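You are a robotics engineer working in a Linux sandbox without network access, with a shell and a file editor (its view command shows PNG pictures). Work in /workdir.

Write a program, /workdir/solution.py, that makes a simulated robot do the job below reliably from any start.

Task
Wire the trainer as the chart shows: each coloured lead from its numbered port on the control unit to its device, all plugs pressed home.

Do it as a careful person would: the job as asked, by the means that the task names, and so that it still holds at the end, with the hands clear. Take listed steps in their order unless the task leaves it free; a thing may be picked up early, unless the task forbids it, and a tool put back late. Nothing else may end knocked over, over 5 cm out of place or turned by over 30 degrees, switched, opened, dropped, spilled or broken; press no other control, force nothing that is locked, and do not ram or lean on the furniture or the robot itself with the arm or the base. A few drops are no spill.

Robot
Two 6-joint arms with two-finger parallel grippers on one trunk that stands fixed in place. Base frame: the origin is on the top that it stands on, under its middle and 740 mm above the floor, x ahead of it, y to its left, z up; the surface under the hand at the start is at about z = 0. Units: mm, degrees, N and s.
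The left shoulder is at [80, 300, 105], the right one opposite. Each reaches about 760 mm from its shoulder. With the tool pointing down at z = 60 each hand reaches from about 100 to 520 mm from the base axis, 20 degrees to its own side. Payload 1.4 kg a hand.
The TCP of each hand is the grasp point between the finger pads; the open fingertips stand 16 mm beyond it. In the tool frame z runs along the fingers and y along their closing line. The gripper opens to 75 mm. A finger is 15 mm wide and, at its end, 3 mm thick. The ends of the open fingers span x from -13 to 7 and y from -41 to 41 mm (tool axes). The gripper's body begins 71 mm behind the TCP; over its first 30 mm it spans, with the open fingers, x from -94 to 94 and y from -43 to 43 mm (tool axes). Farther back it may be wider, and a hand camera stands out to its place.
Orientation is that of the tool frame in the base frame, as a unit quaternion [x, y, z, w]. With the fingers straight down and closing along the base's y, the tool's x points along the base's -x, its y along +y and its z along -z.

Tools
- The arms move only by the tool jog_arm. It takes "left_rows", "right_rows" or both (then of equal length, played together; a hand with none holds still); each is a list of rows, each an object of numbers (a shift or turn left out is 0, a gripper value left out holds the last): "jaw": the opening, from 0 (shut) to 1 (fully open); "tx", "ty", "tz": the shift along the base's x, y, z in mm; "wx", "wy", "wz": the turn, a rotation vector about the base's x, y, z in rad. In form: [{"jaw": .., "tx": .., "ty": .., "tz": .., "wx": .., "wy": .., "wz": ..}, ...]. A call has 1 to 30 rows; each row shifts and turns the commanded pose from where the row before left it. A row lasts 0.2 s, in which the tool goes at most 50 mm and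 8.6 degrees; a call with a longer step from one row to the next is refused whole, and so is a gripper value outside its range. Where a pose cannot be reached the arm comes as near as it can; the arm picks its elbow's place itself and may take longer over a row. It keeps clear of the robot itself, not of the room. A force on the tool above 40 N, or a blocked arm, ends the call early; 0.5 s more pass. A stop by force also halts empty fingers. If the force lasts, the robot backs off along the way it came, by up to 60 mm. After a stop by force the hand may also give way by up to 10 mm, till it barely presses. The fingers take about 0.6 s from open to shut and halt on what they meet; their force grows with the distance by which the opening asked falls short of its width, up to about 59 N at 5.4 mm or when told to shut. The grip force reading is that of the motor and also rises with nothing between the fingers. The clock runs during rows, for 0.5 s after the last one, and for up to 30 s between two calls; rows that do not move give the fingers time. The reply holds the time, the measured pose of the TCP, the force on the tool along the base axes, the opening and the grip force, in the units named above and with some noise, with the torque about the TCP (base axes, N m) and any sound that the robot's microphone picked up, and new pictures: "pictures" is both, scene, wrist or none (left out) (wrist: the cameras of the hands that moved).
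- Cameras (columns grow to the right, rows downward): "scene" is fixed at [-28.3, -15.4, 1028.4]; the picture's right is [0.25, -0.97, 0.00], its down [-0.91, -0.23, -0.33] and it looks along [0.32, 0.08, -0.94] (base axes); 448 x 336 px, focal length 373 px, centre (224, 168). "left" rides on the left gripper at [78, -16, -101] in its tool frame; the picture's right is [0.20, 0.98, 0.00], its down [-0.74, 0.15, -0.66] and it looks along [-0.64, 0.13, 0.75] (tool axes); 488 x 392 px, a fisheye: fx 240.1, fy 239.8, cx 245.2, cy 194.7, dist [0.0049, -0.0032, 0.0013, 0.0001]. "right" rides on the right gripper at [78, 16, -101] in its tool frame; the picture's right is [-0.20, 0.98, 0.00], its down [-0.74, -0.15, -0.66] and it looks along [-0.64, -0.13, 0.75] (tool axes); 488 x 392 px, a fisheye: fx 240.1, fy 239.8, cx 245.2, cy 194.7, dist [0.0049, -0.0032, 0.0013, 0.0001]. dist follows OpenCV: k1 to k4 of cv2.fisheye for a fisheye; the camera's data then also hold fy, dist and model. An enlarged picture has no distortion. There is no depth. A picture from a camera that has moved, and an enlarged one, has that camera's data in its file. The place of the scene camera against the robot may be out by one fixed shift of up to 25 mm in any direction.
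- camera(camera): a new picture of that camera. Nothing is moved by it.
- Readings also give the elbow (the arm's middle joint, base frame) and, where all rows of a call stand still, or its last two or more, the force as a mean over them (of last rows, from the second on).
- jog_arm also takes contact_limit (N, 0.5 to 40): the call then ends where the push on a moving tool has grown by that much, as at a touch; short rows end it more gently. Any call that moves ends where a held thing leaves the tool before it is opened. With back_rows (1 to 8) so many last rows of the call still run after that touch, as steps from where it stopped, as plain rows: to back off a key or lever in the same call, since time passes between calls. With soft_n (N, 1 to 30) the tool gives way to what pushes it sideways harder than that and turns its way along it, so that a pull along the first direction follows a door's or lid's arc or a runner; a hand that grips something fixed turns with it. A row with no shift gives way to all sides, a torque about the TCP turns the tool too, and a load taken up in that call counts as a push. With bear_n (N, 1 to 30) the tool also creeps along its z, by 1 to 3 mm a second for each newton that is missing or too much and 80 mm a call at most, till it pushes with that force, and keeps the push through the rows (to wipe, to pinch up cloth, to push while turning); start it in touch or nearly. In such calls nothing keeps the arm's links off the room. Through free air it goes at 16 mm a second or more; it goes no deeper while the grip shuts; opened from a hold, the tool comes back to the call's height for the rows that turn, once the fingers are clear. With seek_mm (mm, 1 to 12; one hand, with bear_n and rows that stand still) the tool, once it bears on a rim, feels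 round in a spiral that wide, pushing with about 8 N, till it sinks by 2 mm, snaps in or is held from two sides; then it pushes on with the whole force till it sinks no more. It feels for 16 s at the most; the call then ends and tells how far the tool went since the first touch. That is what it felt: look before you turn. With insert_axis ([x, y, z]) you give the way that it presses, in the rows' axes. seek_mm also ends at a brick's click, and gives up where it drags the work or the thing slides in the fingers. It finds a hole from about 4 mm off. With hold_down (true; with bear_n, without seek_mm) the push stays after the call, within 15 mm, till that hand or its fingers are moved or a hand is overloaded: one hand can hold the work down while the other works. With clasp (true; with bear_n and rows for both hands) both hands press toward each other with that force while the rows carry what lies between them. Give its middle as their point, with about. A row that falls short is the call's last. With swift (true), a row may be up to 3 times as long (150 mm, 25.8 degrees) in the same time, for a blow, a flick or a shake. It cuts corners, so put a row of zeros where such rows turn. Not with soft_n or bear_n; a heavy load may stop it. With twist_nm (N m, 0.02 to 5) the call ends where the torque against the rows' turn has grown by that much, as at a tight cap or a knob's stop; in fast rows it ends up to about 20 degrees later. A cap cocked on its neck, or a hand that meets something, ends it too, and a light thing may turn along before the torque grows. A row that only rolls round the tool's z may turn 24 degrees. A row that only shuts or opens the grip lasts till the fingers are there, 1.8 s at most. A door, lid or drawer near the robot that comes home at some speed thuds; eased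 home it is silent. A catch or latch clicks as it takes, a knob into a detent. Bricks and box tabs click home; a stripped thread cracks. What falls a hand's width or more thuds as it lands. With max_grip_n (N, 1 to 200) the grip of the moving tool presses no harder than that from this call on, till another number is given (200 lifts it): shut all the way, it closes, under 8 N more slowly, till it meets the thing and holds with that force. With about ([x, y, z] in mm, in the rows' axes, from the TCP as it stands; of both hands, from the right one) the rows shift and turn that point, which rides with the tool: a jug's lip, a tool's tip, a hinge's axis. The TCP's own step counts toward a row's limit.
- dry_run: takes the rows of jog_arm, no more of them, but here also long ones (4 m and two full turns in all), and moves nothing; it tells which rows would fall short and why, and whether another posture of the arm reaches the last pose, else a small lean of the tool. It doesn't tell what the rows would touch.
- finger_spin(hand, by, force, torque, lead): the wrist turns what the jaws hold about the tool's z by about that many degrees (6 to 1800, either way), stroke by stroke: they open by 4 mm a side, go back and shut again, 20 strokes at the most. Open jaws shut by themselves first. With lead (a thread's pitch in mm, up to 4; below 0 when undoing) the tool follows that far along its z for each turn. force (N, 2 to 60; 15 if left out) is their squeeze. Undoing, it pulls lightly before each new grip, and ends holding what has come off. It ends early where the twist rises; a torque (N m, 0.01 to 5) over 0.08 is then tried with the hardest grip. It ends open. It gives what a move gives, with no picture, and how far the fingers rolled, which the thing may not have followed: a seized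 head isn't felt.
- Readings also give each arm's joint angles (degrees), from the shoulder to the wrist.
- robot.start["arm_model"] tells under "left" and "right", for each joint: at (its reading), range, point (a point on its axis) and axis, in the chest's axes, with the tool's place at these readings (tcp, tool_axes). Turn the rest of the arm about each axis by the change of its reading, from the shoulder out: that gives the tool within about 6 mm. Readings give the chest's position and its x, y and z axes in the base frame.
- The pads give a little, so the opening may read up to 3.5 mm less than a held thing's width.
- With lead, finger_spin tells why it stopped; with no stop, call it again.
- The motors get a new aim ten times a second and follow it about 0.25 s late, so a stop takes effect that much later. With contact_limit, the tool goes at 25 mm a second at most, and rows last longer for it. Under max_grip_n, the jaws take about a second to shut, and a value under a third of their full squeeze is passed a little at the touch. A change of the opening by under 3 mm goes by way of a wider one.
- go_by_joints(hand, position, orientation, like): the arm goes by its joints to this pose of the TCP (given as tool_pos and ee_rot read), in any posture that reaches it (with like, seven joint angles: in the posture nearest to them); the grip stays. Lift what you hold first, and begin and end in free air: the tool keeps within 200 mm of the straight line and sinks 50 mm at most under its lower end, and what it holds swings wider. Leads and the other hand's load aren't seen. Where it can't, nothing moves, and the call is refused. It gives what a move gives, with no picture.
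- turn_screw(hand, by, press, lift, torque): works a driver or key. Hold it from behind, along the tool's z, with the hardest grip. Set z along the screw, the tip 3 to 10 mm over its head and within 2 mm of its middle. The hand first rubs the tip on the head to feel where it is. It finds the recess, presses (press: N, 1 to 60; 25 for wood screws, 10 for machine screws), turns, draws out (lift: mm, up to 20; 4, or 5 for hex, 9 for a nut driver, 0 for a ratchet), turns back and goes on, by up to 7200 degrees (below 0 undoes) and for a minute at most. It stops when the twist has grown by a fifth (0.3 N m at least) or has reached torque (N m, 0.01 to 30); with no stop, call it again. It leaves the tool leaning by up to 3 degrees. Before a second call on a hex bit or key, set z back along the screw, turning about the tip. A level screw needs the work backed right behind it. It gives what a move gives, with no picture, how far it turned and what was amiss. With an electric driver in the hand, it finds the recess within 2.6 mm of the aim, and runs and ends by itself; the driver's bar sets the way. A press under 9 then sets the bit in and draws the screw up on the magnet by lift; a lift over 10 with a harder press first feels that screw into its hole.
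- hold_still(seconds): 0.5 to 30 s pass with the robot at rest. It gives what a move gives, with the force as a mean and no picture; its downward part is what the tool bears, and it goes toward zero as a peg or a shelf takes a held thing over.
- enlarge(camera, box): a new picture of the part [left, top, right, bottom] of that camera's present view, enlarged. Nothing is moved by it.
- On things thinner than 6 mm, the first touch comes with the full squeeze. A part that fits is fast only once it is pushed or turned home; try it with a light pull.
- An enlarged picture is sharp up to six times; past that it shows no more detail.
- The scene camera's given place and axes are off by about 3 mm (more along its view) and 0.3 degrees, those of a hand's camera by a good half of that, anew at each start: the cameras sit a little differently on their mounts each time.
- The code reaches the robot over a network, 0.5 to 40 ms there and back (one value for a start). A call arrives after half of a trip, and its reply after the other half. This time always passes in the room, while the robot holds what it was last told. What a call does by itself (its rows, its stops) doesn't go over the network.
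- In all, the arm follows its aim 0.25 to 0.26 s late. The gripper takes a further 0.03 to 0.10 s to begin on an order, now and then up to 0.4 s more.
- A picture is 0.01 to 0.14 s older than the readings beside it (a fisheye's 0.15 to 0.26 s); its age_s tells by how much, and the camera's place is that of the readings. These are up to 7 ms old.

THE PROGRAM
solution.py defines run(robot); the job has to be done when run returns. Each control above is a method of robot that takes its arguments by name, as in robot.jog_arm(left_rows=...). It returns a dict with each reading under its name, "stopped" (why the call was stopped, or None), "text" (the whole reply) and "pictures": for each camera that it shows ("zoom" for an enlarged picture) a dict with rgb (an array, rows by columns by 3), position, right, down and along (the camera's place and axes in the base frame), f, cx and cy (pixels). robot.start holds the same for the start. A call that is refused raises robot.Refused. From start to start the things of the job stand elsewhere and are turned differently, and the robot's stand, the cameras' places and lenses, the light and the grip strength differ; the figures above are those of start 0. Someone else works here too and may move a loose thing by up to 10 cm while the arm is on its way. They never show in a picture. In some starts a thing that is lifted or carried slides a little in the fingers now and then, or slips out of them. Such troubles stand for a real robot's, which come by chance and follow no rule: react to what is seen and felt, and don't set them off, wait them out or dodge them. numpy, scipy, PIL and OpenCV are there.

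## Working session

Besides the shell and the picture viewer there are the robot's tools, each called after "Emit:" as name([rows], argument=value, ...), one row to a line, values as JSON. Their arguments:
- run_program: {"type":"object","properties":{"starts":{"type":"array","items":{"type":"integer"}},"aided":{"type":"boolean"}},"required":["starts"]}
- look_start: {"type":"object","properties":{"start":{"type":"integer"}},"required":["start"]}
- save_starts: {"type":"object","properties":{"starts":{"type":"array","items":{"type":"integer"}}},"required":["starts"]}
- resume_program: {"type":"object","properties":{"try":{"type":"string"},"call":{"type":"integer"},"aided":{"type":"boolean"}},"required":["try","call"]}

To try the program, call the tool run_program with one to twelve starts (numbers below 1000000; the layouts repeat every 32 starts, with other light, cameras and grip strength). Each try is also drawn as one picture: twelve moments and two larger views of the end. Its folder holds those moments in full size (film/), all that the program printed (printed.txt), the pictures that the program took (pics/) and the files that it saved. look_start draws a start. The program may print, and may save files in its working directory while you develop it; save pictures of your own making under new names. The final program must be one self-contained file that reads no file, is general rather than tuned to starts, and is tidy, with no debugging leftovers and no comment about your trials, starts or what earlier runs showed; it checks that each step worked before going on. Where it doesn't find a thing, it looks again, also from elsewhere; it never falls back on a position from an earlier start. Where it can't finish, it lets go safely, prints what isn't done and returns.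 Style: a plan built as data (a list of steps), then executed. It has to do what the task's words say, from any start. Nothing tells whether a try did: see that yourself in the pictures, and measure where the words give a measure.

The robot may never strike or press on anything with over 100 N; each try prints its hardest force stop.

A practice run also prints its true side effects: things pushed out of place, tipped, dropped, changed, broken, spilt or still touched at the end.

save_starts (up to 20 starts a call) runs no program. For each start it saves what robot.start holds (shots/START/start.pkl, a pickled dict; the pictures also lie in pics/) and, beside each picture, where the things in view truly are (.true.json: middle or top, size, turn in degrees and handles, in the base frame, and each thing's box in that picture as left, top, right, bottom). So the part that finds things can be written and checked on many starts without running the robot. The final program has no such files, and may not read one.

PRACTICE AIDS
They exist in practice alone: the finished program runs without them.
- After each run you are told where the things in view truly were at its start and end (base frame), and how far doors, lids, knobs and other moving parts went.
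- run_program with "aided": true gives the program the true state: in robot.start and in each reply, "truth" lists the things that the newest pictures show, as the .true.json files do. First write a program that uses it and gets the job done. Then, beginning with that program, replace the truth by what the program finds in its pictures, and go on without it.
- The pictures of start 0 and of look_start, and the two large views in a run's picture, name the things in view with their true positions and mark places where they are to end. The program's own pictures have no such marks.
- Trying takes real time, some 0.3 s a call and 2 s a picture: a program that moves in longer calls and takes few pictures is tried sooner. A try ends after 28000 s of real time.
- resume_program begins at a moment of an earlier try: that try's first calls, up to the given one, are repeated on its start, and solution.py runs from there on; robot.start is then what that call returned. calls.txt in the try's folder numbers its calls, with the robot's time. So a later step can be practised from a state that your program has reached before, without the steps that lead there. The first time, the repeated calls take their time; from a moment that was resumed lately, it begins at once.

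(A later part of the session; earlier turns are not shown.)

Emit:
run_program(starts=[96,97,99,100,101,104,108,109,110,114,116,117])

```text
start 96: the program ran to its end; ended at 1164 s after 1037 calls; force stops 0; side effects: none; picture: runs/046_start96/film.png
truly, at the start (base frame, mm): red patch lead middle [268.0, 76.0, 5.0]; red plug middle [379.0, 145.0, 8.0], turned -76.0 degrees; red plug middle [385.0, 65.0, 8.0], turned -76.0 degrees; yellow patch lead middle [293.0, -268.0, 3.0]; yellow plug middle [386.0, -184.0, 8.0], turned -67.0 degrees; yellow plug middle [417.0, -258.0, 8.0], turned -66.0 degrees; blue patch lead middle [253.0, 217.0, 3.0]; blue plug middle [365.0, 271.0, 8.0], turned -83.0 degrees; blue plug middle [376.0, 192.0, 8.0], turned -83.0 degrees; green patch lead middle [265.0, -31.0, 4.0]; green plug middle [384.0, -62.0, 8.0], turned -123.0 degrees; green plug middle [343.0, -131.0, 8.0], turned -126.0 degrees; yellow block middle [405.0, -465.0, 13.0], turned -69.0 degrees; red block middle [305.0, -475.0, 13.0], turned -99.0 degrees; upper arm link middle [392.0, -627.0, 162.0], turned to 0.0 degrees (shut 0.0, open 90.0); arm turret middle [392.0, -627.0, 61.0], turned to -0.0 degrees (shut -30.0, open 90.0)
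truly, at the end (base frame, mm): red patch lead middle [329.0, -7.0, 15.0]; red plug middle [430.0, 114.0, 34.0], turned -90.0 degrees; red plug middle [430.0, -129.0, 34.0], turned -92.0 degrees; yellow patch lead middle [332.0, 196.0, 16.0]; yellow plug middle [430.0, 325.0, 34.0], turned -90.0 degrees; yellow plug middle [430.0, 68.0, 34.0], turned -91.0 degrees; blue patch lead middle [331.0, -104.0, 15.0]; blue plug middle [430.0, 22.0, 34.0], turned -90.0 degrees; blue plug middle [430.0, -235.0, 33.0], turned -90.0 degrees; green patch lead middle [329.0, 97.0, 14.0]; green plug middle [430.0, 220.0, 33.0], turned -90.0 degrees; green plug middle [430.0, -24.0, 34.0], turned -90.0 degrees; red block middle [305.0, -475.0, 13.0], turned -99.0 degrees; upper arm link middle [392.0, -627.0, 162.0], turned to 0.0 degrees (shut 0.0, open 90.0); yellow block middle [405.0, -465.0, 13.0], turned -69.0 degrees; arm turret middle [392.0, -627.0, 61.0], turned to -0.0 degrees (shut -30.0, open 90.0)
truly, parts that move: upper arm link turns from 0 (shut) to 90 (open) degrees: 0 at the start, 0 to 0 on the way, 0 at the end; arm turret turns from -30 (shut) to 90 (open) degrees: -0 at the start, -0 to -0 on the way, -0 at the end; forearm link turns from 0 (shut) to 90 (open) degrees: -0 at the start, -0 to -0 on the way, -0 at the end; suction wrist turns from 0 (shut) to 120 (open) degrees: 0 at the start, 0 to 0 on the way, 0 at the end
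All leads are wired as the chart shows.
steps 20 pics 547

start 97: the program ran to its end; ended at 1082 s after 963 calls; force stops 0; side effects: none; picture: runs/046_start97/film.png
truly, at the start (base frame, mm): red patch lead middle [211.0, -62.0, 4.0]; red plug middle [306.0, 13.0, 8.0], turned -72.0 degrees; red plug middle [339.0, -56.0, 8.0], turned -69.0 degrees; yellow patch lead middle [231.0, -283.0, 3.0]; yellow plug middle [356.0, -278.0, 8.0], turned -107.0 degrees; yellow plug middle [333.0, -355.0, 8.0], turned -107.0 degrees; blue patch lead middle [224.0, 198.0, 3.0]; blue plug middle [337.0, 250.0, 8.0], turned -84.0 degrees; blue plug middle [345.0, 171.0, 8.0], turned -84.0 degrees; green patch lead middle [285.0, -47.0, 4.0]; green plug middle [410.0, -45.0, 8.0], turned -108.0 degrees; green plug middle [385.0, -121.0, 8.0], turned -109.0 degrees; yellow block middle [405.0, -565.0, 13.0], turned -69.0 degrees; red block middle [305.0, -575.0, 13.0], turned -99.0 degrees; wiring chart middle [634.0, -44.0, 188.0], turned -90.0 degrees; arm turret middle [392.0, -727.0, 61.0], turned to -0.0 degrees (shut -30.0, open 90.0)
truly, at the end (base frame, mm): red patch lead middle [329.0, -107.0, 14.0]; red plug middle [430.0, 14.0, 34.0], turned -90.0 degrees; red plug middle [430.0, -230.0, 34.0], turned -90.0 degrees; yellow patch lead middle [332.0, 95.0, 16.0]; yellow plug middle [430.0, 225.0, 34.0], turned -90.0 degrees; yellow plug middle [430.0, -32.0, 34.0], turned -90.0 degrees; blue patch lead middle [332.0, -204.0, 15.0]; blue plug middle [430.0, -78.0, 34.0], turned -90.0 degrees; blue plug middle [430.0, -335.0, 34.0], turned -90.0 degrees; green patch lead middle [329.0, -4.0, 16.0]; green plug middle [430.0, 120.0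, 34.0], turned -90.0 degrees; green plug middle [430.0, -124.0, 34.0], turned -90.0 degrees; red block middle [305.0, -575.0, 13.0], turned -99.0 degrees; yellow block middle [405.0, -565.0, 13.0], turned -69.0 degrees; forearm link middle [393.0, -728.0, 267.0], turned to -0.0 degrees (shut 0.0, open 90.0); upper arm link middle [392.0, -727.0, 162.0], turned to 0.0 degrees (shut 0.0, open 90.0)
truly, parts that move: arm turret turns from -30 (shut) to 90 (open) degrees: -0 at the start, -0 to -0 on the way, -0 at the end; upper arm link turns from 0 (shut) to 90 (open) degrees: 0 at the start, 0 to 0 on the way, 0 at the end; forearm link turns from 0 (shut) to 90 (open) degrees: -0 at the start, -0 to -0 on the way, -0 at the end
All leads are wired as the chart shows.
steps 18 pics 510

start 99: the program ran to its end; ended at 1175 s after 1089 calls; force stops 1, the hardest at 40 N; side effects: none; picture: runs/046_start99/film.png
truly, at the start (base frame, mm): red patch lead middle [291.0, 166.0, 3.0]; red plug middle [415.0, 177.0, 8.0], turned -104.0 degrees; red plug middle [396.0, 99.0, 8.0], turned -104.0 degrees; yellow patch lead middle [254.0, -187.0, 3.0]; yellow plug middle [378.0, -175.0, 8.0], turned -103.0 degrees; yellow plug middle [359.0, -253.0, 8.0], turned -103.0 degrees; blue patch lead middle [194.0, 353.0, 3.0]; blue plug middle [318.0, 353.0, 8.0], turned -108.0 degrees; blue plug middle [293.0, 277.0, 8.0], turned -108.0 degrees; green patch lead middle [249.0, -30.0, 3.0]; green plug middle [361.0, 24.0, 8.0], turned -83.0 degrees; green plug middle [371.0, -56.0, 8.0], turned -83.0 degrees; yellow block middle [405.0, -465.0, 13.0], turned -69.0 degrees; red block middle [305.0, -475.0, 13.0], turned -99.0 degrees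; wiring chart middle [625.0, 39.0, 188.0], turned -90.0 degrees; upper arm link middle [392.0, -627.0, 162.0], turned to 0.0 degrees (shut 0.0, open 90.0)
truly, at the end (base frame, mm): red patch lead middle [329.0, -6.0, 14.0]; red plug middle [430.0, 114.0, 34.0], turned -90.0 degrees; red plug middle [430.0, -130.0, 34.0], turned -90.0 degrees; yellow patch lead middle [332.0, 195.0, 16.0]; yellow plug middle [430.0, 325.0, 34.0], turned -90.0 degrees; yellow plug middle [430.0, 68.0, 34.0], turned -90.0 degrees; blue patch lead middle [332.0, -104.0, 16.0]; blue plug middle [430.0, 22.0, 34.0], turned -91.0 degrees; blue plug middle [430.0, -235.0, 34.0], turned -89.0 degrees; green patch lead middle [329.0, 100.0, 15.0]; green plug middle [430.0, 220.0, 34.0], turned -90.0 degrees; green plug middle [430.0, -24.0, 34.0], turned -90.0 degrees; red block middle [305.0, -475.0, 13.0], turned -99.0 degrees; upper arm link middle [392.0, -627.0, 162.0], turned to 0.0 degrees (shut 0.0, open 90.0); yellow block middle [405.0, -465.0, 13.0], turned -69.0 degrees; arm turret middle [392.0, -627.0, 61.0], turned to -0.0 degrees (shut -30.0, open 90.0)
truly, parts that move: upper arm link turns from 0 (shut) to 90 (open) degrees: 0 at the start, 0 to 0 on the way, 0 at the end; arm turret turns from -30 (shut) to 90 (open) degrees: -0 at the start, -0 to -0 on the way, -0 at the end; forearm link turns from 0 (shut) to 90 (open) degrees: -0 at the start, -0 to -0 on the way, -0 at the end; suction wrist turns from 0 (shut) to 120 (open) degrees: 0 at the start, 0 to 0 on the way, 0 at the end
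Trying anew: the left arm was stopped: stopped in row 7 (left hand): the force on the tool passed its limit at 40 N (the readings are from after the stop); the commanded pose is now the measured one.
All leads are wired as the chart shows.
steps 21 pics 571

start 100: the program ran to its end; ended at 1292 s after 1159 calls; force stops 0; side effects: none; picture: runs/046_start100/film.png
truly, at the start (base frame, mm): red patch lead middle [287.0, 88.0, 3.0]; red plug middle [401.0, 139.0, 8.0], turned -84.0 degrees; red plug middle [409.0, 59.0, 8.0], turned -84.0 degrees; yellow patch lead middle [265.0, -207.0, 4.0]; yellow plug middle [382.0, -248.0, 8.0], turned -128.0 degrees; yellow plug middle [333.0, -311.0, 8.0], turned -128.0 degrees; blue patch lead middle [182.0, 138.0, 4.0]; blue plug middle [302.0, 170.0, 8.0], turned -93.0 degrees; blue plug middle [299.0, 92.0, 8.0], turned -96.0 degrees; green patch lead middle [216.0, -133.0, 4.0]; green plug middle [304.0, -45.0, 8.0], turned -64.0 degrees; green plug middle [339.0, -116.0, 8.0], turned -64.0 degrees; yellow block middle [405.0, -515.0, 13.0], turned -69.0 degrees; red block middle [305.0, -525.0, 13.0], turned -99.0 degrees; wiring chart middle [632.0, -5.0, 188.0], turned -90.0 degrees; upper arm link middle [392.0, -677.0, 162.0], turned to 0.0 degrees (shut 0.0, open 90.0)
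truly, at the end (base frame, mm): red patch lead middle [329.0, -57.0, 14.0]; red plug middle [430.0, 64.0, 34.0], turned -90.0 degrees; red plug middle [430.0, -180.0, 34.0], turned -90.0 degrees; yellow patch lead middle [331.0, 148.0, 15.0]; yellow plug middle [430.0, 275.0, 34.0], turned -90.0 degrees; yellow plug middle [430.0, 18.0, 34.0], turned -90.0 degrees; blue patch lead middle [331.0, -155.0, 15.0]; blue plug middle [430.0, -28.0, 34.0], turned -90.0 degrees; blue plug middle [430.0, -284.0, 34.0], turned -92.0 degrees; green patch lead middle [330.0, 56.0, 23.0]; green plug middle [430.0, 170.0, 34.0], turned -90.0 degrees; green plug middle [430.0, -74.0, 34.0], turned 50.0 degrees; red block middle [305.0, -525.0, 13.0], turned -99.0 degrees; forearm link middle [393.0, -678.0, 267.0], turned to -0.0 degrees (shut 0.0, open 90.0); yellow block middle [405.0, -515.0, 13.0], turned -69.0 degrees; suction wrist middle [391.0, -675.0, 338.0], turned to 0.0 degrees (shut 0.0, open 120.0)
truly, parts that move: upper arm link turns from 0 (shut) to 90 (open) degrees: 0 at the start, 0 to 0 on the way, 0 at the end; arm turret turns from -30 (shut) to 90 (open) degrees: -0 at the start, -0 to -0 on the way, -0 at the end; forearm link turns from 0 (shut) to 90 (open) degrees: -0 at the start, -0 to -0 on the way, -0 at the end; suction wrist turns from 0 (shut) to 120 (open) degrees: 0 at the start, 0 to 0 on the way, 0 at the end
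All leads are wired as the chart shows.
steps 23 pics 603

start 101: the program ran to its end; ended at 1293 s after 1164 calls; force stops 0; side effects: none; picture: runs/046_start101/film.png
truly, at the start (base frame, mm): red patch lead middle [268.0, 11.0, 3.0]; red plug middle [392.0, 27.0, 8.0], turned -100.0 degrees; red plug middle [376.0, -51.0, 8.0], turned -103.0 degrees; yellow patch lead middle [274.0, -290.0, 4.0]; yellow plug middle [388.0, -334.0, 8.0], turned -127.0 degrees; yellow plug middle [338.0, -397.0, 8.0], turned -131.0 degrees; blue patch lead middle [225.0, 94.0, 4.0]; blue plug middle [347.0, 153.0, 8.0], turned -73.0 degrees; blue plug middle [336.0, 68.0, 8.0], turned -76.0 degrees; green patch lead middle [306.0, -223.0, 4.0]; green plug middle [404.0, -149.0, 8.0], turned -71.0 degrees; green plug middle [433.0, -224.0, 8.0], turned -73.0 degrees; wiring chart middle [680.0, -82.0, 188.0], turned -88.0 degrees; yellow block middle [455.0, -615.0, 13.0], turned -69.0 degrees; red block middle [355.0, -625.0, 13.0], turned -99.0 degrees
truly, at the end (base frame, mm): red patch lead middle [378.0, -156.0, 16.0]; red plug middle [480.0, -36.0, 34.0], turned -90.0 degrees; red plug middle [480.0, -280.0, 34.0], turned -90.0 degrees; yellow patch lead middle [382.0, 44.0, 14.0]; yellow plug middle [480.0, 175.0, 34.0], turned -90.0 degrees; yellow plug middle [480.0, -82.0, 34.0], turned -90.0 degrees; blue patch lead middle [381.0, -255.0, 15.0]; blue plug middle [480.0, -128.0, 34.0], turned -90.0 degrees; blue plug middle [480.0, -385.0, 34.0], turned -90.0 degrees; green patch lead middle [379.0, -54.0, 15.0]; green plug middle [480.0, 70.0, 34.0], turned -90.0 degrees; green plug middle [480.0, -174.0, 34.0], turned -90.0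 degrees; red block middle [355.0, -625.0, 13.0], turned -99.0 degrees; yellow block middle [455.0, -615.0, 13.0], turned -69.0 degrees; forearm link middle [443.0, -778.0, 267.0], turned to -0.0 degrees (shut 0.0, open 90.0); upper arm link middle [442.0, -777.0, 162.0], turned to 0.0 degrees (shut 0.0, open 90.0)
truly, parts that move: forearm link turns from 0 (shut) to 90 (open) degrees: -0 at the start, -0 to -0 on the way, -0 at the end; upper arm link turns from 0 (shut) to 90 (open) degrees: 0 at the start, 0 to 0 on the way, 0 at the end; arm turret turns from -30 (shut) to 90 (open) degrees: -0 at the start, -0 to -0 on the way, -0 at the end; suction wrist turns from 0 (shut) to 120 (open) degrees: 0 at the start, 0 to 0 on the way, 0 at the end
All leads are wired as the chart shows.
steps 23 pics 606

start 104: the program ran to its end; ended at 1232 s after 1135 calls; force stops 0; side effects: none; picture: runs/046_start104/film.png
truly, at the start (base frame, mm): red patch lead middle [277.0, -70.0, 3.0]; red plug middle [397.0, -37.0, 8.0], turned -93.0 degrees; red plug middle [392.0, -117.0, 8.0], turned -93.0 degrees; yellow patch lead middle [270.0, -391.0, 3.0]; yellow plug middle [386.0, -345.0, 8.0], turned -87.0 degrees; yellow plug middle [390.0, -425.0, 8.0], turned -87.0 degrees; blue patch lead middle [279.0, 75.0, 3.0]; blue plug middle [372.0, 158.0, 8.0], turned -67.0 degrees; blue plug middle [403.0, 84.0, 8.0], turned -67.0 degrees; green patch lead middle [278.0, -213.0, 3.0]; green plug middle [400.0, -190.0, 8.0], turned -98.0 degrees; green plug middle [389.0, -270.0, 8.0], turned -98.0 degrees; wiring chart middle [630.0, -141.0, 188.0], turned -88.0 degrees; yellow block middle [405.0, -615.0, 13.0], turned -69.0 degrees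; red block middle [305.0, -625.0, 13.0], turned -99.0 degrees
truly, at the end (base frame, mm): red patch lead middle [328.0, -158.0, 16.0]; red plug middle [430.0, -36.0, 34.0], turned -90.0 degrees; red plug middle [429.0, -280.0, 33.0], turned -90.0 degrees; yellow patch lead middle [332.0, 45.0, 14.0]; yellow plug middle [430.0, 175.0, 34.0], turned -90.0 degrees; yellow plug middle [430.0, -82.0, 34.0], turned -90.0 degrees; blue patch lead middle [331.0, -255.0, 16.0]; blue plug middle [430.0, -128.0, 34.0], turned -90.0 degrees; blue plug middle [430.0, -385.0, 34.0], turned -89.0 degrees; green patch lead middle [329.0, -53.0, 14.0]; green plug middle [430.0, 70.0, 34.0], turned -90.0 degrees; green plug middle [430.0, -174.0, 34.0], turned -90.0 degrees; red block middle [305.0, -625.0, 13.0], turned -99.0 degrees; yellow block middle [405.0, -615.0, 13.0], turned -69.0 degrees; forearm link middle [393.0, -778.0, 267.0], turned to -0.0 degrees (shut 0.0, open 90.0); suction wrist middle [391.0, -775.0, 338.0], turned to 0.0 degrees (shut 0.0, open 120.0)
truly, parts that move: upper arm link turns from 0 (shut) to 90 (open) degrees: 0 at the start, 0 to 0 on the way, 0 at the end; arm turret turns from -30 (shut) to 90 (open) degrees: -0 at the start, -0 to -0 on the way, -0 at the end; forearm link turns from 0 (shut) to 90 (open) degrees: -0 at the start, -0 to -0 on the way, -0 at the end; suction wrist turns from 0 (shut) to 120 (open) degrees: 0 at the start, 0 to 0 on the way, 0 at the end
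Trying anew: the right arm was stopped: out of reach.
All leads are wired as the chart shows.
steps 22 pics 584

start 108: the program ran to its end; ended at 1087 s after 1005 calls; force stops 0; side effects: none; picture: runs/046_start108/film.png
truly, at the start (base frame, mm): red patch lead middle [193.0, 0.0, 3.0]; red plug middle [295.0, 70.0, 8.0], turned -74.0 degrees; red plug middle [317.0, -7.0, 8.0], turned -74.0 degrees; yellow patch lead middle [192.0, -211.0, 4.0]; yellow plug middle [317.0, -190.0, 8.0], turned -98.0 degrees; yellow plug middle [300.0, -268.0, 8.0], turned -100.0 degrees; blue patch lead middle [190.0, 273.0, 3.0]; blue plug middle [312.0, 301.0, 8.0], turned -96.0 degrees; blue plug middle [304.0, 222.0, 8.0], turned -96.0 degrees; green patch lead middle [246.0, -161.0, 3.0]; green plug middle [330.0, -70.0, 8.0], turned -61.0 degrees; green plug middle [370.0, -139.0, 8.0], turned -63.0 degrees; yellow block middle [405.0, -515.0, 13.0], turned -69.0 degrees; red block middle [305.0, -525.0, 13.0], turned -99.0 degrees; wiring chart middle [637.0, -40.0, 188.0], turned -90.0 degrees; upper arm link middle [392.0, -677.0, 162.0], turned to 0.0 degrees (shut 0.0, open 90.0)
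truly, at the end (base frame, mm): red patch lead middle [329.0, -56.0, 15.0]; red plug middle [430.0, 64.0, 34.0], turned -90.0 degrees; red plug middle [430.0, -180.0, 34.0], turned -90.0 degrees; yellow patch lead middle [332.0, 145.0, 14.0]; yellow plug middle [430.0, 275.0, 34.0], turned -90.0 degrees; yellow plug middle [430.0, 18.0, 34.0], turned -90.0 degrees; blue patch lead middle [332.0, -155.0, 16.0]; blue plug middle [430.0, -28.0, 34.0], turned -90.0 degrees; blue plug middle [430.0, -285.0, 34.0], turned -90.0 degrees; green patch lead middle [329.0, 47.0, 15.0]; green plug middle [430.0, 170.0, 34.0], turned -90.0 degrees; green plug middle [430.0, -74.0, 34.0], turned -90.0 degrees; red block middle [305.0, -525.0, 13.0], turned -99.0 degrees; forearm link middle [393.0, -678.0, 267.0], turned to -0.0 degrees (shut 0.0, open 90.0); yellow block middle [405.0, -515.0, 13.0], turned -69.0 degrees; upper arm link middle [392.0, -677.0, 162.0], turned to 0.0 degrees (shut 0.0, open 90.0)
truly, parts that move: upper arm link turns from 0 (shut) to 90 (open) degrees: 0 at the start, 0 to 0 on the way, 0 at the end; arm turret turns from -30 (shut) to 90 (open) degrees: -0 at the start, -0 to -0 on the way, -0 at the end; forearm link turns from 0 (shut) to 90 (open) degrees: -0 at the start, -0 to -0 on the way, -0 at the end; suction wrist turns from 0 (shut) to 120 (open) degrees: 0 at the start, 0 to 0 on the way, 0 at the end
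All leads are wired as the chart shows.
steps 19 pics 530

start 109: the program ran to its end; ended at 1136 s after 1055 calls; force stops 0; side effects: none; picture: runs/046_start109/film.png
truly, at the start (base frame, mm): red patch lead middle [273.0, 140.0, 3.0]; red plug middle [401.0, 135.0, 8.0], turned -116.0 degrees; red plug middle [366.0, 63.0, 8.0], turned -116.0 degrees; yellow patch lead middle [198.0, -261.0, 3.0]; yellow plug middle [288.0, -175.0, 8.0], turned -65.0 degrees; yellow plug middle [322.0, -248.0, 8.0], turned -65.0 degrees; blue patch lead middle [232.0, 261.0, 3.0]; blue plug middle [356.0, 244.0, 8.0], turned -117.0 degrees; blue plug middle [320.0, 172.0, 8.0], turned -117.0 degrees; green patch lead middle [199.0, -41.0, 3.0]; green plug middle [312.0, 12.0, 8.0], turned -83.0 degrees; green plug middle [321.0, -67.0, 8.0], turned -83.0 degrees; yellow block middle [405.0, -515.0, 13.0], turned -69.0 degrees; red block middle [305.0, -525.0, 13.0], turned -99.0 degrees; wiring chart middle [630.0, -27.0, 188.0], turned -91.0 degrees; upper arm link middle [392.0, -677.0, 162.0], turned to 0.0 degrees (shut 0.0, open 90.0)
truly, at the end (base frame, mm): red patch lead middle [329.0, -61.0, 14.0]; red plug middle [430.0, 64.0, 33.0], turned -90.0 degrees; red plug middle [430.0, -180.0, 34.0], turned -90.0 degrees; yellow patch lead middle [332.0, 145.0, 15.0]; yellow plug middle [430.0, 275.0, 34.0], turned -90.0 degrees; yellow plug middle [430.0, 18.0, 34.0], turned -90.0 degrees; blue patch lead middle [331.0, -154.0, 16.0]; blue plug middle [430.0, -28.0, 34.0], turned -90.0 degrees; blue plug middle [430.0, -285.0, 34.0], turned -90.0 degrees; green patch lead middle [329.0, 46.0, 14.0]; green plug middle [430.0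, 170.0, 34.0], turned -90.0 degrees; green plug middle [430.0, -74.0, 34.0], turned -90.0 degrees; red block middle [305.0, -525.0, 13.0], turned -99.0 degrees; forearm link middle [393.0, -678.0, 267.0], turned to -0.0 degrees (shut 0.0, open 90.0); yellow block middle [405.0, -515.0, 13.0], turned -69.0 degrees; upper arm link middle [392.0, -677.0, 162.0], turned to 0.0 degrees (shut 0.0, open 90.0)
truly, parts that move: upper arm link turns from 0 (shut) to 90 (open) degrees: 0 at the start, 0 to 0 on the way, 0 at the end; arm turret turns from -30 (shut) to 90 (open) degrees: -0 at the start, -0 to -0 on the way, -0 at the end; forearm link turns from 0 (shut) to 90 (open) degrees: -0 at the start, -0 to -0 on the way, -0 at the end; suction wrist turns from 0 (shut) to 120 (open) degrees: 0 at the start, 0 to 0 on the way, 0 at the end
Trying anew: the right arm was stopped: out of reach.
All leads are wired as the chart shows.
steps 20 pics 555

start 110: the program ran to its end; ended at 1229 s after 1136 calls; force stops 0; side effects: none; picture: runs/046_start110/film.png
truly, at the start (base frame, mm): red patch lead middle [213.0, -26.0, 3.0]; red plug middle [285.0, 76.0, 8.0], turned -54.0 degrees; red plug middle [332.0, 11.0, 8.0], turned -54.0 degrees; yellow patch lead middle [279.0, -258.0, 3.0]; yellow plug middle [398.0, -221.0, 8.0], turned -92.0 degrees; yellow plug middle [396.0, -301.0, 8.0], turned -92.0 degrees; blue patch lead middle [235.0, 233.0, 3.0]; blue plug middle [359.0, 229.0, 8.0], turned -111.0 degrees; blue plug middle [331.0, 154.0, 8.0], turned -111.0 degrees; green patch lead middle [264.0, -129.0, 3.0]; green plug middle [385.0, -100.0, 8.0], turned -95.0 degrees; green plug middle [378.0, -179.0, 8.0], turned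 -95.0 degrees; yellow block middle [405.0, -515.0, 13.0], turned -69.0 degrees; red block middle [305.0, -525.0, 13.0], turned -99.0 degrees; wiring chart middle [632.0, -5.0, 188.0], turned -90.0 degrees; upper arm link middle [392.0, -677.0, 162.0], turned to 0.0 degrees (shut 0.0, open 90.0)
truly, at the end (base frame, mm): red patch lead middle [329.0, -55.0, 15.0]; red plug middle [430.0, 64.0, 34.0], turned -90.0 degrees; red plug middle [430.0, -180.0, 34.0], turned -90.0 degrees; yellow patch lead middle [332.0, 144.0, 16.0]; yellow plug middle [430.0, 275.0, 34.0], turned -90.0 degrees; yellow plug middle [430.0, 18.0, 34.0], turned -90.0 degrees; blue patch lead middle [332.0, -155.0, 16.0]; blue plug middle [430.0, -28.0, 34.0], turned -90.0 degrees; blue plug middle [430.0, -285.0, 34.0], turned -90.0 degrees; green patch lead middle [329.0, 47.0, 14.0]; green plug middle [430.0, 170.0, 34.0], turned -90.0 degrees; green plug middle [430.0, -74.0, 34.0], turned -90.0 degrees; red block middle [305.0, -525.0, 13.0], turned -99.0 degrees; forearm link middle [393.0, -678.0, 267.0], turned to -0.0 degrees (shut 0.0, open 90.0); yellow block middle [405.0, -515.0, 13.0], turned -69.0 degrees; suction wrist middle [391.0, -675.0, 338.0], turned to 0.0 degrees (shut 0.0, open 120.0)
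truly, parts that move: upper arm link turns from 0 (shut) to 90 (open) degrees: 0 at the start, 0 to 0 on the way, 0 at the end; arm turret turns from -30 (shut) to 90 (open) degrees: -0 at the start, -0 to -0 on the way, -0 at the end; forearm link turns from 0 (shut) to 90 (open) degrees: -0 at the start, -0 to -0 on the way, -0 at the end; suction wrist turns from 0 (shut) to 120 (open) degrees: 0 at the start, 0 to 0 on the way, 0 at the end
All leads are wired as the chart shows.
steps 22 pics 586

start 114: the program ran to its end; ended at 1153 s after 1043 calls; force stops 0; side effects: none; picture: runs/046_start114/film.png
truly, at the start (base frame, mm): red patch lead middle [275.0, -14.0, 3.0]; red plug middle [386.0, 42.0, 8.0], turned -82.0 degrees; red plug middle [398.0, -37.0, 8.0], turned -82.0 degrees; yellow patch lead middle [261.0, -139.0, 3.0]; yellow plug middle [384.0, -120.0, 8.0], turned -101.0 degrees; yellow plug middle [370.0, -199.0, 8.0], turned -100.0 degrees; blue patch lead middle [191.0, 237.0, 3.0]; blue plug middle [309.0, 276.0, 8.0], turned -90.0 degrees; blue plug middle [309.0, 196.0, 8.0], turned -90.0 degrees; green patch lead middle [253.0, -48.0, 4.0]; green plug middle [367.0, -2.0, 8.0], turned -81.0 degrees; green plug middle [375.0, -79.0, 8.0], turned -94.0 degrees; yellow block middle [455.0, -465.0, 13.0], turned -69.0 degrees; red block middle [355.0, -475.0, 13.0], turned -99.0 degrees; upper arm link middle [442.0, -627.0, 162.0], turned to 0.0 degrees (shut 0.0, open 90.0); arm turret middle [442.0, -627.0, 61.0], turned to -0.0 degrees (shut -30.0, open 90.0)
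truly, at the end (base frame, mm): red patch lead middle [379.0, -9.0, 14.0]; red plug middle [480.0, 114.0, 34.0], turned -90.0 degrees; red plug middle [480.0, -130.0, 34.0], turned -90.0 degrees; yellow patch lead middle [382.0, 195.0, 15.0]; yellow plug middle [480.0, 325.0, 34.0], turned -90.0 degrees; yellow plug middle [480.0, 68.0, 34.0], turned -90.0 degrees; blue patch lead middle [381.0, -105.0, 15.0]; blue plug middle [480.0, 22.0, 34.0], turned -90.0 degrees; blue plug middle [480.0, -235.0, 34.0], turned -90.0 degrees; green patch lead middle [378.0, 95.0, 17.0]; green plug middle [480.0, 220.0, 34.0], turned -90.0 degrees; green plug middle [480.0, -24.0, 34.0], turned -90.0 degrees; red block middle [355.0, -475.0, 13.0], turned -99.0 degrees; upper arm link middle [442.0, -627.0, 162.0], turned to 0.0 degrees (shut 0.0, open 90.0); yellow block middle [455.0, -465.0, 13.0], turned -69.0 degrees; arm turret middle [442.0, -627.0, 61.0], turned to -0.0 degrees (shut -30.0, open 90.0)
truly, parts that move: upper arm link turns from 0 (shut) to 90 (open) degrees: 0 at the start, 0 to 0 on the way, 0 at the end; arm turret turns from -30 (shut) to 90 (open) degrees: -0 at the start, -0 to -0 on the way, -0 at the end; forearm link turns from 0 (shut) to 90 (open) degrees: -0 at the start, -0 to -0 on the way, -0 at the end; suction wrist turns from 0 (shut) to 120 (open) degrees: 0 at the start, 0 to 0 on the way, 0 at the end
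All leads are wired as the chart shows.
steps 20 pics 547

start 116: the program ran to its end; ended at 1086 s after 990 calls; force stops 0; side effects: none; picture: runs/046_start116/film.png
truly, at the start (base frame, mm): red patch lead middle [247.0, 97.0, 3.0]; red plug middle [362.0, 143.0, 8.0], turned -87.0 degrees; red plug middle [367.0, 63.0, 8.0], turned -87.0 degrees; yellow patch lead middle [282.0, -236.0, 3.0]; yellow plug middle [379.0, -158.0, 8.0], turned -70.0 degrees; yellow plug middle [406.0, -233.0, 8.0], turned -70.0 degrees; blue patch lead middle [263.0, 381.0, 3.0]; blue plug middle [384.0, 349.0, 8.0], turned -124.0 degrees; blue plug middle [339.0, 282.0, 8.0], turned -124.0 degrees; green patch lead middle [316.0, -41.0, 3.0]; green plug middle [440.0, -34.0, 8.0], turned -105.0 degrees; green plug middle [419.0, -111.0, 8.0], turned -105.0 degrees; yellow block middle [455.0, -465.0, 13.0], turned -69.0 degrees; red block middle [355.0, -475.0, 13.0], turned -99.0 degrees; upper arm link middle [442.0, -627.0, 162.0], turned to 0.0 degrees (shut 0.0, open 90.0); arm turret middle [442.0, -627.0, 61.0], turned to -0.0 degrees (shut -30.0, open 90.0)
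truly, at the end (base frame, mm): red patch lead middle [378.0, -8.0, 16.0]; red plug middle [480.0, 114.0, 34.0], turned -90.0 degrees; red plug middle [480.0, -130.0, 34.0], turned -90.0 degrees; yellow patch lead middle [382.0, 195.0, 14.0]; yellow plug middle [480.0, 325.0, 34.0], turned -90.0 degrees; yellow plug middle [480.0, 68.0, 34.0], turned -90.0 degrees; blue patch lead middle [381.0, -105.0, 16.0]; blue plug middle [480.0, 22.0, 34.0], turned -90.0 degrees; blue plug middle [480.0, -235.0, 34.0], turned -90.0 degrees; green patch lead middle [379.0, 97.0, 14.0]; green plug middle [480.0, 220.0, 34.0], turned -90.0 degrees; green plug middle [480.0, -24.0, 34.0], turned -90.0 degrees; red block middle [355.0, -475.0, 13.0], turned -99.0 degrees; upper arm link middle [442.0, -627.0, 162.0], turned to 0.0 degrees (shut 0.0, open 90.0); yellow block middle [455.0, -465.0, 13.0], turned -69.0 degrees; arm turret middle [442.0, -627.0, 61.0], turned to -0.0 degrees (shut -30.0, open 90.0)
truly, parts that move: upper arm link turns from 0 (shut) to 90 (open) degrees: 0 at the start, 0 to 0 on the way, 0 at the end; arm turret turns from -30 (shut) to 90 (open) degrees: -0 at the start, -0 to -0 on the way, -0 at the end; forearm link turns from 0 (shut) to 90 (open) degrees: -0 at the start, -0 to -0 on the way, -0 at the end; suction wrist turns from 0 (shut) to 120 (open) degrees: 0 at the start, 0 to 0 on the way, 0 at the end
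All leads are wired as the chart shows.
steps 19 pics 524

start 117: the program ran to its end; ended at 1038 s after 953 calls; force stops 0; side effects: none; picture: runs/046_start117/film.png
truly, at the start (base frame, mm): red patch lead middle [195.0, 12.0, 3.0]; red plug middle [305.0, 70.0, 8.0], turned -81.0 degrees; red plug middle [317.0, -9.0, 8.0], turned -81.0 degrees; yellow patch lead middle [273.0, -315.0, 3.0]; yellow plug middle [352.0, -219.0, 8.0], turned -58.0 degrees; yellow plug middle [394.0, -287.0, 8.0], turned -58.0 degrees; blue patch lead middle [209.0, 257.0, 3.0]; blue plug middle [331.0, 232.0, 8.0], turned -120.0 degrees; blue plug middle [291.0, 163.0, 8.0], turned -120.0 degrees; green patch lead middle [250.0, -105.0, 3.0]; green plug middle [374.0, -92.0, 8.0], turned -103.0 degrees; green plug middle [356.0, -170.0, 8.0], turned -103.0 degrees; yellow block middle [405.0, -515.0, 13.0], turned -69.0 degrees; red block middle [305.0, -525.0, 13.0], turned -99.0 degrees; wiring chart middle [630.0, -38.0, 188.0], turned -90.0 degrees; upper arm link middle [392.0, -677.0, 162.0], turned to 0.0 degrees (shut 0.0, open 90.0)
truly, at the end (base frame, mm): red patch lead middle [328.0, -59.0, 16.0]; red plug middle [430.0, 64.0, 34.0], turned -90.0 degrees; red plug middle [430.0, -180.0, 34.0], turned -90.0 degrees; yellow patch lead middle [332.0, 146.0, 14.0]; yellow plug middle [430.0, 275.0, 34.0], turned -90.0 degrees; yellow plug middle [430.0, 18.0, 34.0], turned -90.0 degrees; blue patch lead middle [331.0, -154.0, 16.0]; blue plug middle [430.0, -28.0, 34.0], turned -90.0 degrees; blue plug middle [430.0, -285.0, 33.0], turned -90.0 degrees; green patch lead middle [329.0, 47.0, 14.0]; green plug middle [430.0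, 170.0, 34.0], turned -90.0 degrees; green plug middle [430.0, -74.0, 34.0], turned -90.0 degrees; red block middle [305.0, -525.0, 13.0], turned -99.0 degrees; yellow block middle [405.0, -515.0, 13.0], turned -69.0 degrees; forearm link middle [393.0, -678.0, 267.0], turned to -0.0 degrees (shut 0.0, open 90.0); upper arm link middle [392.0, -677.0, 162.0], turned to 0.0 degrees (shut 0.0, open 90.0)
truly, parts that move: upper arm link turns from 0 (shut) to 90 (open) degrees: 0 at the start, 0 to 0 on the way, 0 at the end; arm turret turns from -30 (shut) to 90 (open) degrees: -0 at the start, -0 to -0 on the way, -0 at the end; forearm link turns from 0 (shut) to 90 (open) degrees: -0 at the start, -0 to -0 on the way, -0 at the end
All leads are wired as the chart shows.
steps 18 pics 497
```

```bash
cd /workdir; for s in 99 104 109; do echo == $s; grep -n -B12 -A4 "TROUBLE" runs/046_start$s/log.txt | cut -c1-260; done
```

```text
== 99
120-    held 429 tip [ -1.8 -68.1  36.1] ypr [ 0.3 -0.1 -0. ] in hand [-1.1 -0.2 17.2] 0.3 sh 0.90 w 13.8 F267/0.83
121-    held 434 tip [ -0.7 -70.3  34.4] ypr [ 0.2 -0.3 -0.3] in hand [-1.1 -0.2 17.1] 0.3 sh 0.90 w 13.8 F260/0.83
122-    held 439 tip [  2.2 -69.   34. ] ypr [-0.1  0.1  0.6] in hand [-1.  -0.2 17.1] 0.3 sh 0.91 w 13.8 F254/0.83
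123-    440 ['heard: snap']
124-    held 443 tip [  9.4 -69.1  34. ] ypr [-0.1 -0.   0.7] in hand [-1.  -0.2 17. ] 0.4 sh 0.94 w 13.8 F225/0.88
125-    jaws 445 28.0 27.9 (-25.8,-69.8,47.9|179)
126-  survey 460 yl(-65.9,-219.8,7.1|-13) yr(-84.5,-297.7,7.1|-14) bl(-125.3,308.3,6.7|-18) br(-150.9,232.2,7.1|-18) | in 1:9.6 MOTOR:9.6 COLOUR:9.6 4:9.6
127-  layers 
128-  cost 13.4
129-PLAN L:br(-205,20,0) R:yl(-80,0,0) R:yr(-155,-160,0) L:yl(-105,100,0) R:y2 L:yBE L:bl(-80,120,0) L:br(-80,-100,0) L:b3 R:bVA
130-STEP 9 L:br(-205,20,0) call 460 pic 251 t 507 real 929
131-   STOP 462 stopped in row 7 (left hand): the force on the tool passed its limit at 40 N (the readings are from after the stop); the commanded pose is now the mea
132:  TROUBLE 462 the left arm was stopped: stopped in row 7 (left hand): the force on the tool passed its limit at 40 N (the readings are from after the stop); the commanded pose is now the measured one
133-  survey 475 yl(-65.9,-219.8,7.1|-13) yr(-84.5,-297.7,7.1|-14) bl(-125.3,308.3,6.7|-18) br(-150.9,232.2,7.1|-18) | in 1:9.6 MOTOR:9.6 COLOUR:9.6 4:9.6
134-  layers 
135-  cost 16.4
136-PLAN L:br(-205,80,0) R:yl(-80,0,0) R:yr(-155,-160,0) L:yl(-105,100,0) R:y2 L:yBE L:br(-205,20,0) L:bl(-80,120,0) L:br(-80,-100,0) L:b3 R:bVA
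== 104
34-    out 120 l blue (-106.0,300.0,7.5|0) -> (-104.7,300.2,6.3|0) 0.97
35-  survey 125 rl(-46.5,69.4,6.2|-3) rr(-51.6,-11.2,6.7|-3) yl(-58.3,-240.3,7.1|3) yr(-54.5,-320.2,7.3|3) gl(-43.1,-84.9,6.5|-8) gr(-54.8,-164.5,7.1|-8) bl(-149.6,373.6,6.4|-8) br(-104.7,300.2,6.3|0) | in 
36-  layers 
37-  cost 26.9
38-PLAN R:rr(-130,-200,0) R:rl(-205,-20,0) R:gl(-80,80,0) R:g4 L:gCO R:yl(-130,-80,0) R:yr(-80,-160,0) R:yl(-80,100,0) R:y2 L:yBE R:rMO R:r1 L:br(-80,100,0) L:bl(-155,260,0)(0, 0, 0) R:br(-230,20,0) L:bl(-80,100,0) R:br(-80,-100,0) R:b3 R:bVA
39-STEP 3 R:rr(-130,-200,0) call 125 pic 71 t 150 real 356
40-    out 131 r red (-51.6,-11.2,6.7|-3) -> (-52.8,-11.6,7.7|-3) 0.92
41-    grasp 131 pic 75 (-65.6,-10.8,21.4|177)
42-    jaws 134 0 13.8 (-64.7,-10.2,20.2|177)
43-    held 139 tip [-52.4 -10.8  36.7] ypr [-3.2 -0.1  0. ] in hand [-3.   0.2 17.6] -0.9 sh 0.86 w 13.8 F309/0.86
44-   SHORT 144 hed as far as the arm can: row 6 (row 6: the arm would meet the robot's body; short by 3.0 mm and 0.0 degrees) [225.5, 419.3, 246.5] [257.7, -304.2, 101.0]
45-    jaws 149 28.0 27.7 (-54.2,-10.2,23.0|177)
46:  TROUBLE 151 the right arm was stopped: out of reach
47-    out 161 r red (-100.0,22.0,7.5|10) -> (-98.7,22.7,6.2|6) 0.99
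48-    out 162 r red (-42.0,-12.0,7.5|20) -> (-42.1,-11.8,6.7|16) 0.99
49-  survey 168 rl(-98.7,22.7,6.2|6) rr(-42.1,-11.8,6.7|16) yl(-58.3,-240.3,7.1|3) yr(-54.5,-320.2,7.3|3) gl(-43.1,-84.9,6.5|-8) gr(-54.8,-164.5,7.1|-8) bl(-149.6,373.6,6.4|-8) br(-104.7,300.2,6.3|0) | in 
50-  layers g<r:0
== 109
120-    jaws 439 28.0 27.8 (-27.0,175.1,46.5|-180)
121-  survey 454 yl(-155.4,-169.4,6.5|25) yr(-122.0,-242.5,7.4|25) bl(-87.9,248.6,7.3|-27) br(-124.0,177.0,7.2|-27) | in 1:9.6 MOTOR:9.6 4:9.6 COLOUR:9.6
122-  layers 
123-  cost 14.1
124-PLAN R:yr(-130,-300,0) R:yl(-205,-20,0) L:br(-80,0,0) L:bl(-155,160,0) R:br(-80,-100,0) L:b3 R:bVA R:yr(-80,-100,0) L:yl(-80,100,0) R:y2 L:yBE
125-STEP 9 R:yr(-130,-300,0) call 454 pic 248 t 501 real 926
126-    out 460 r yellow (-122.0,-242.5,7.4|25) -> (-122.7,-242.5,7.6|25) 0.96
127-    grasp 460 pic 252 (-134.4,-248.0,21.2|-155)
128-    jaws 463 0 14.1 (-133.7,-248.1,20.2|-155)
129-    held 468 tip [-120.6 -242.3   39.2] ypr [24.3 -0.1 -0.6] in hand [-3.8 -0.  17.3] -0.5 sh 0.87 w 14.1 F281/0.72
130-   SHORT 472 ed as far as the arm can: row 2 (row 2: the arm would meet the robot's body; short by 11.0 mm and 0.0 degrees) [226.4, 421.4, 243.5] [269.6, -305.2, 95.2]
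131-    jaws 477 28.0 27.8 (-128.1,-246.3,19.9|-154)
132:  TROUBLE 479 the right arm was stopped: out of reach
133-    out 489 r yellow (-116.0,-241.0,7.5|-150) -> (-117.5,-241.3,7.0|25) 0.93
134-  survey 494 yl(-155.4,-169.4,6.5|25) yr(-117.5,-241.3,7.0|25) bl(-87.9,248.6,7.3|-27) br(-124.0,177.0,7.2|-27) | in 1:9.6 MOTOR:9.6 4:9.6 COLOUR:9.6
135-  layers 
136-  cost 15.1
```

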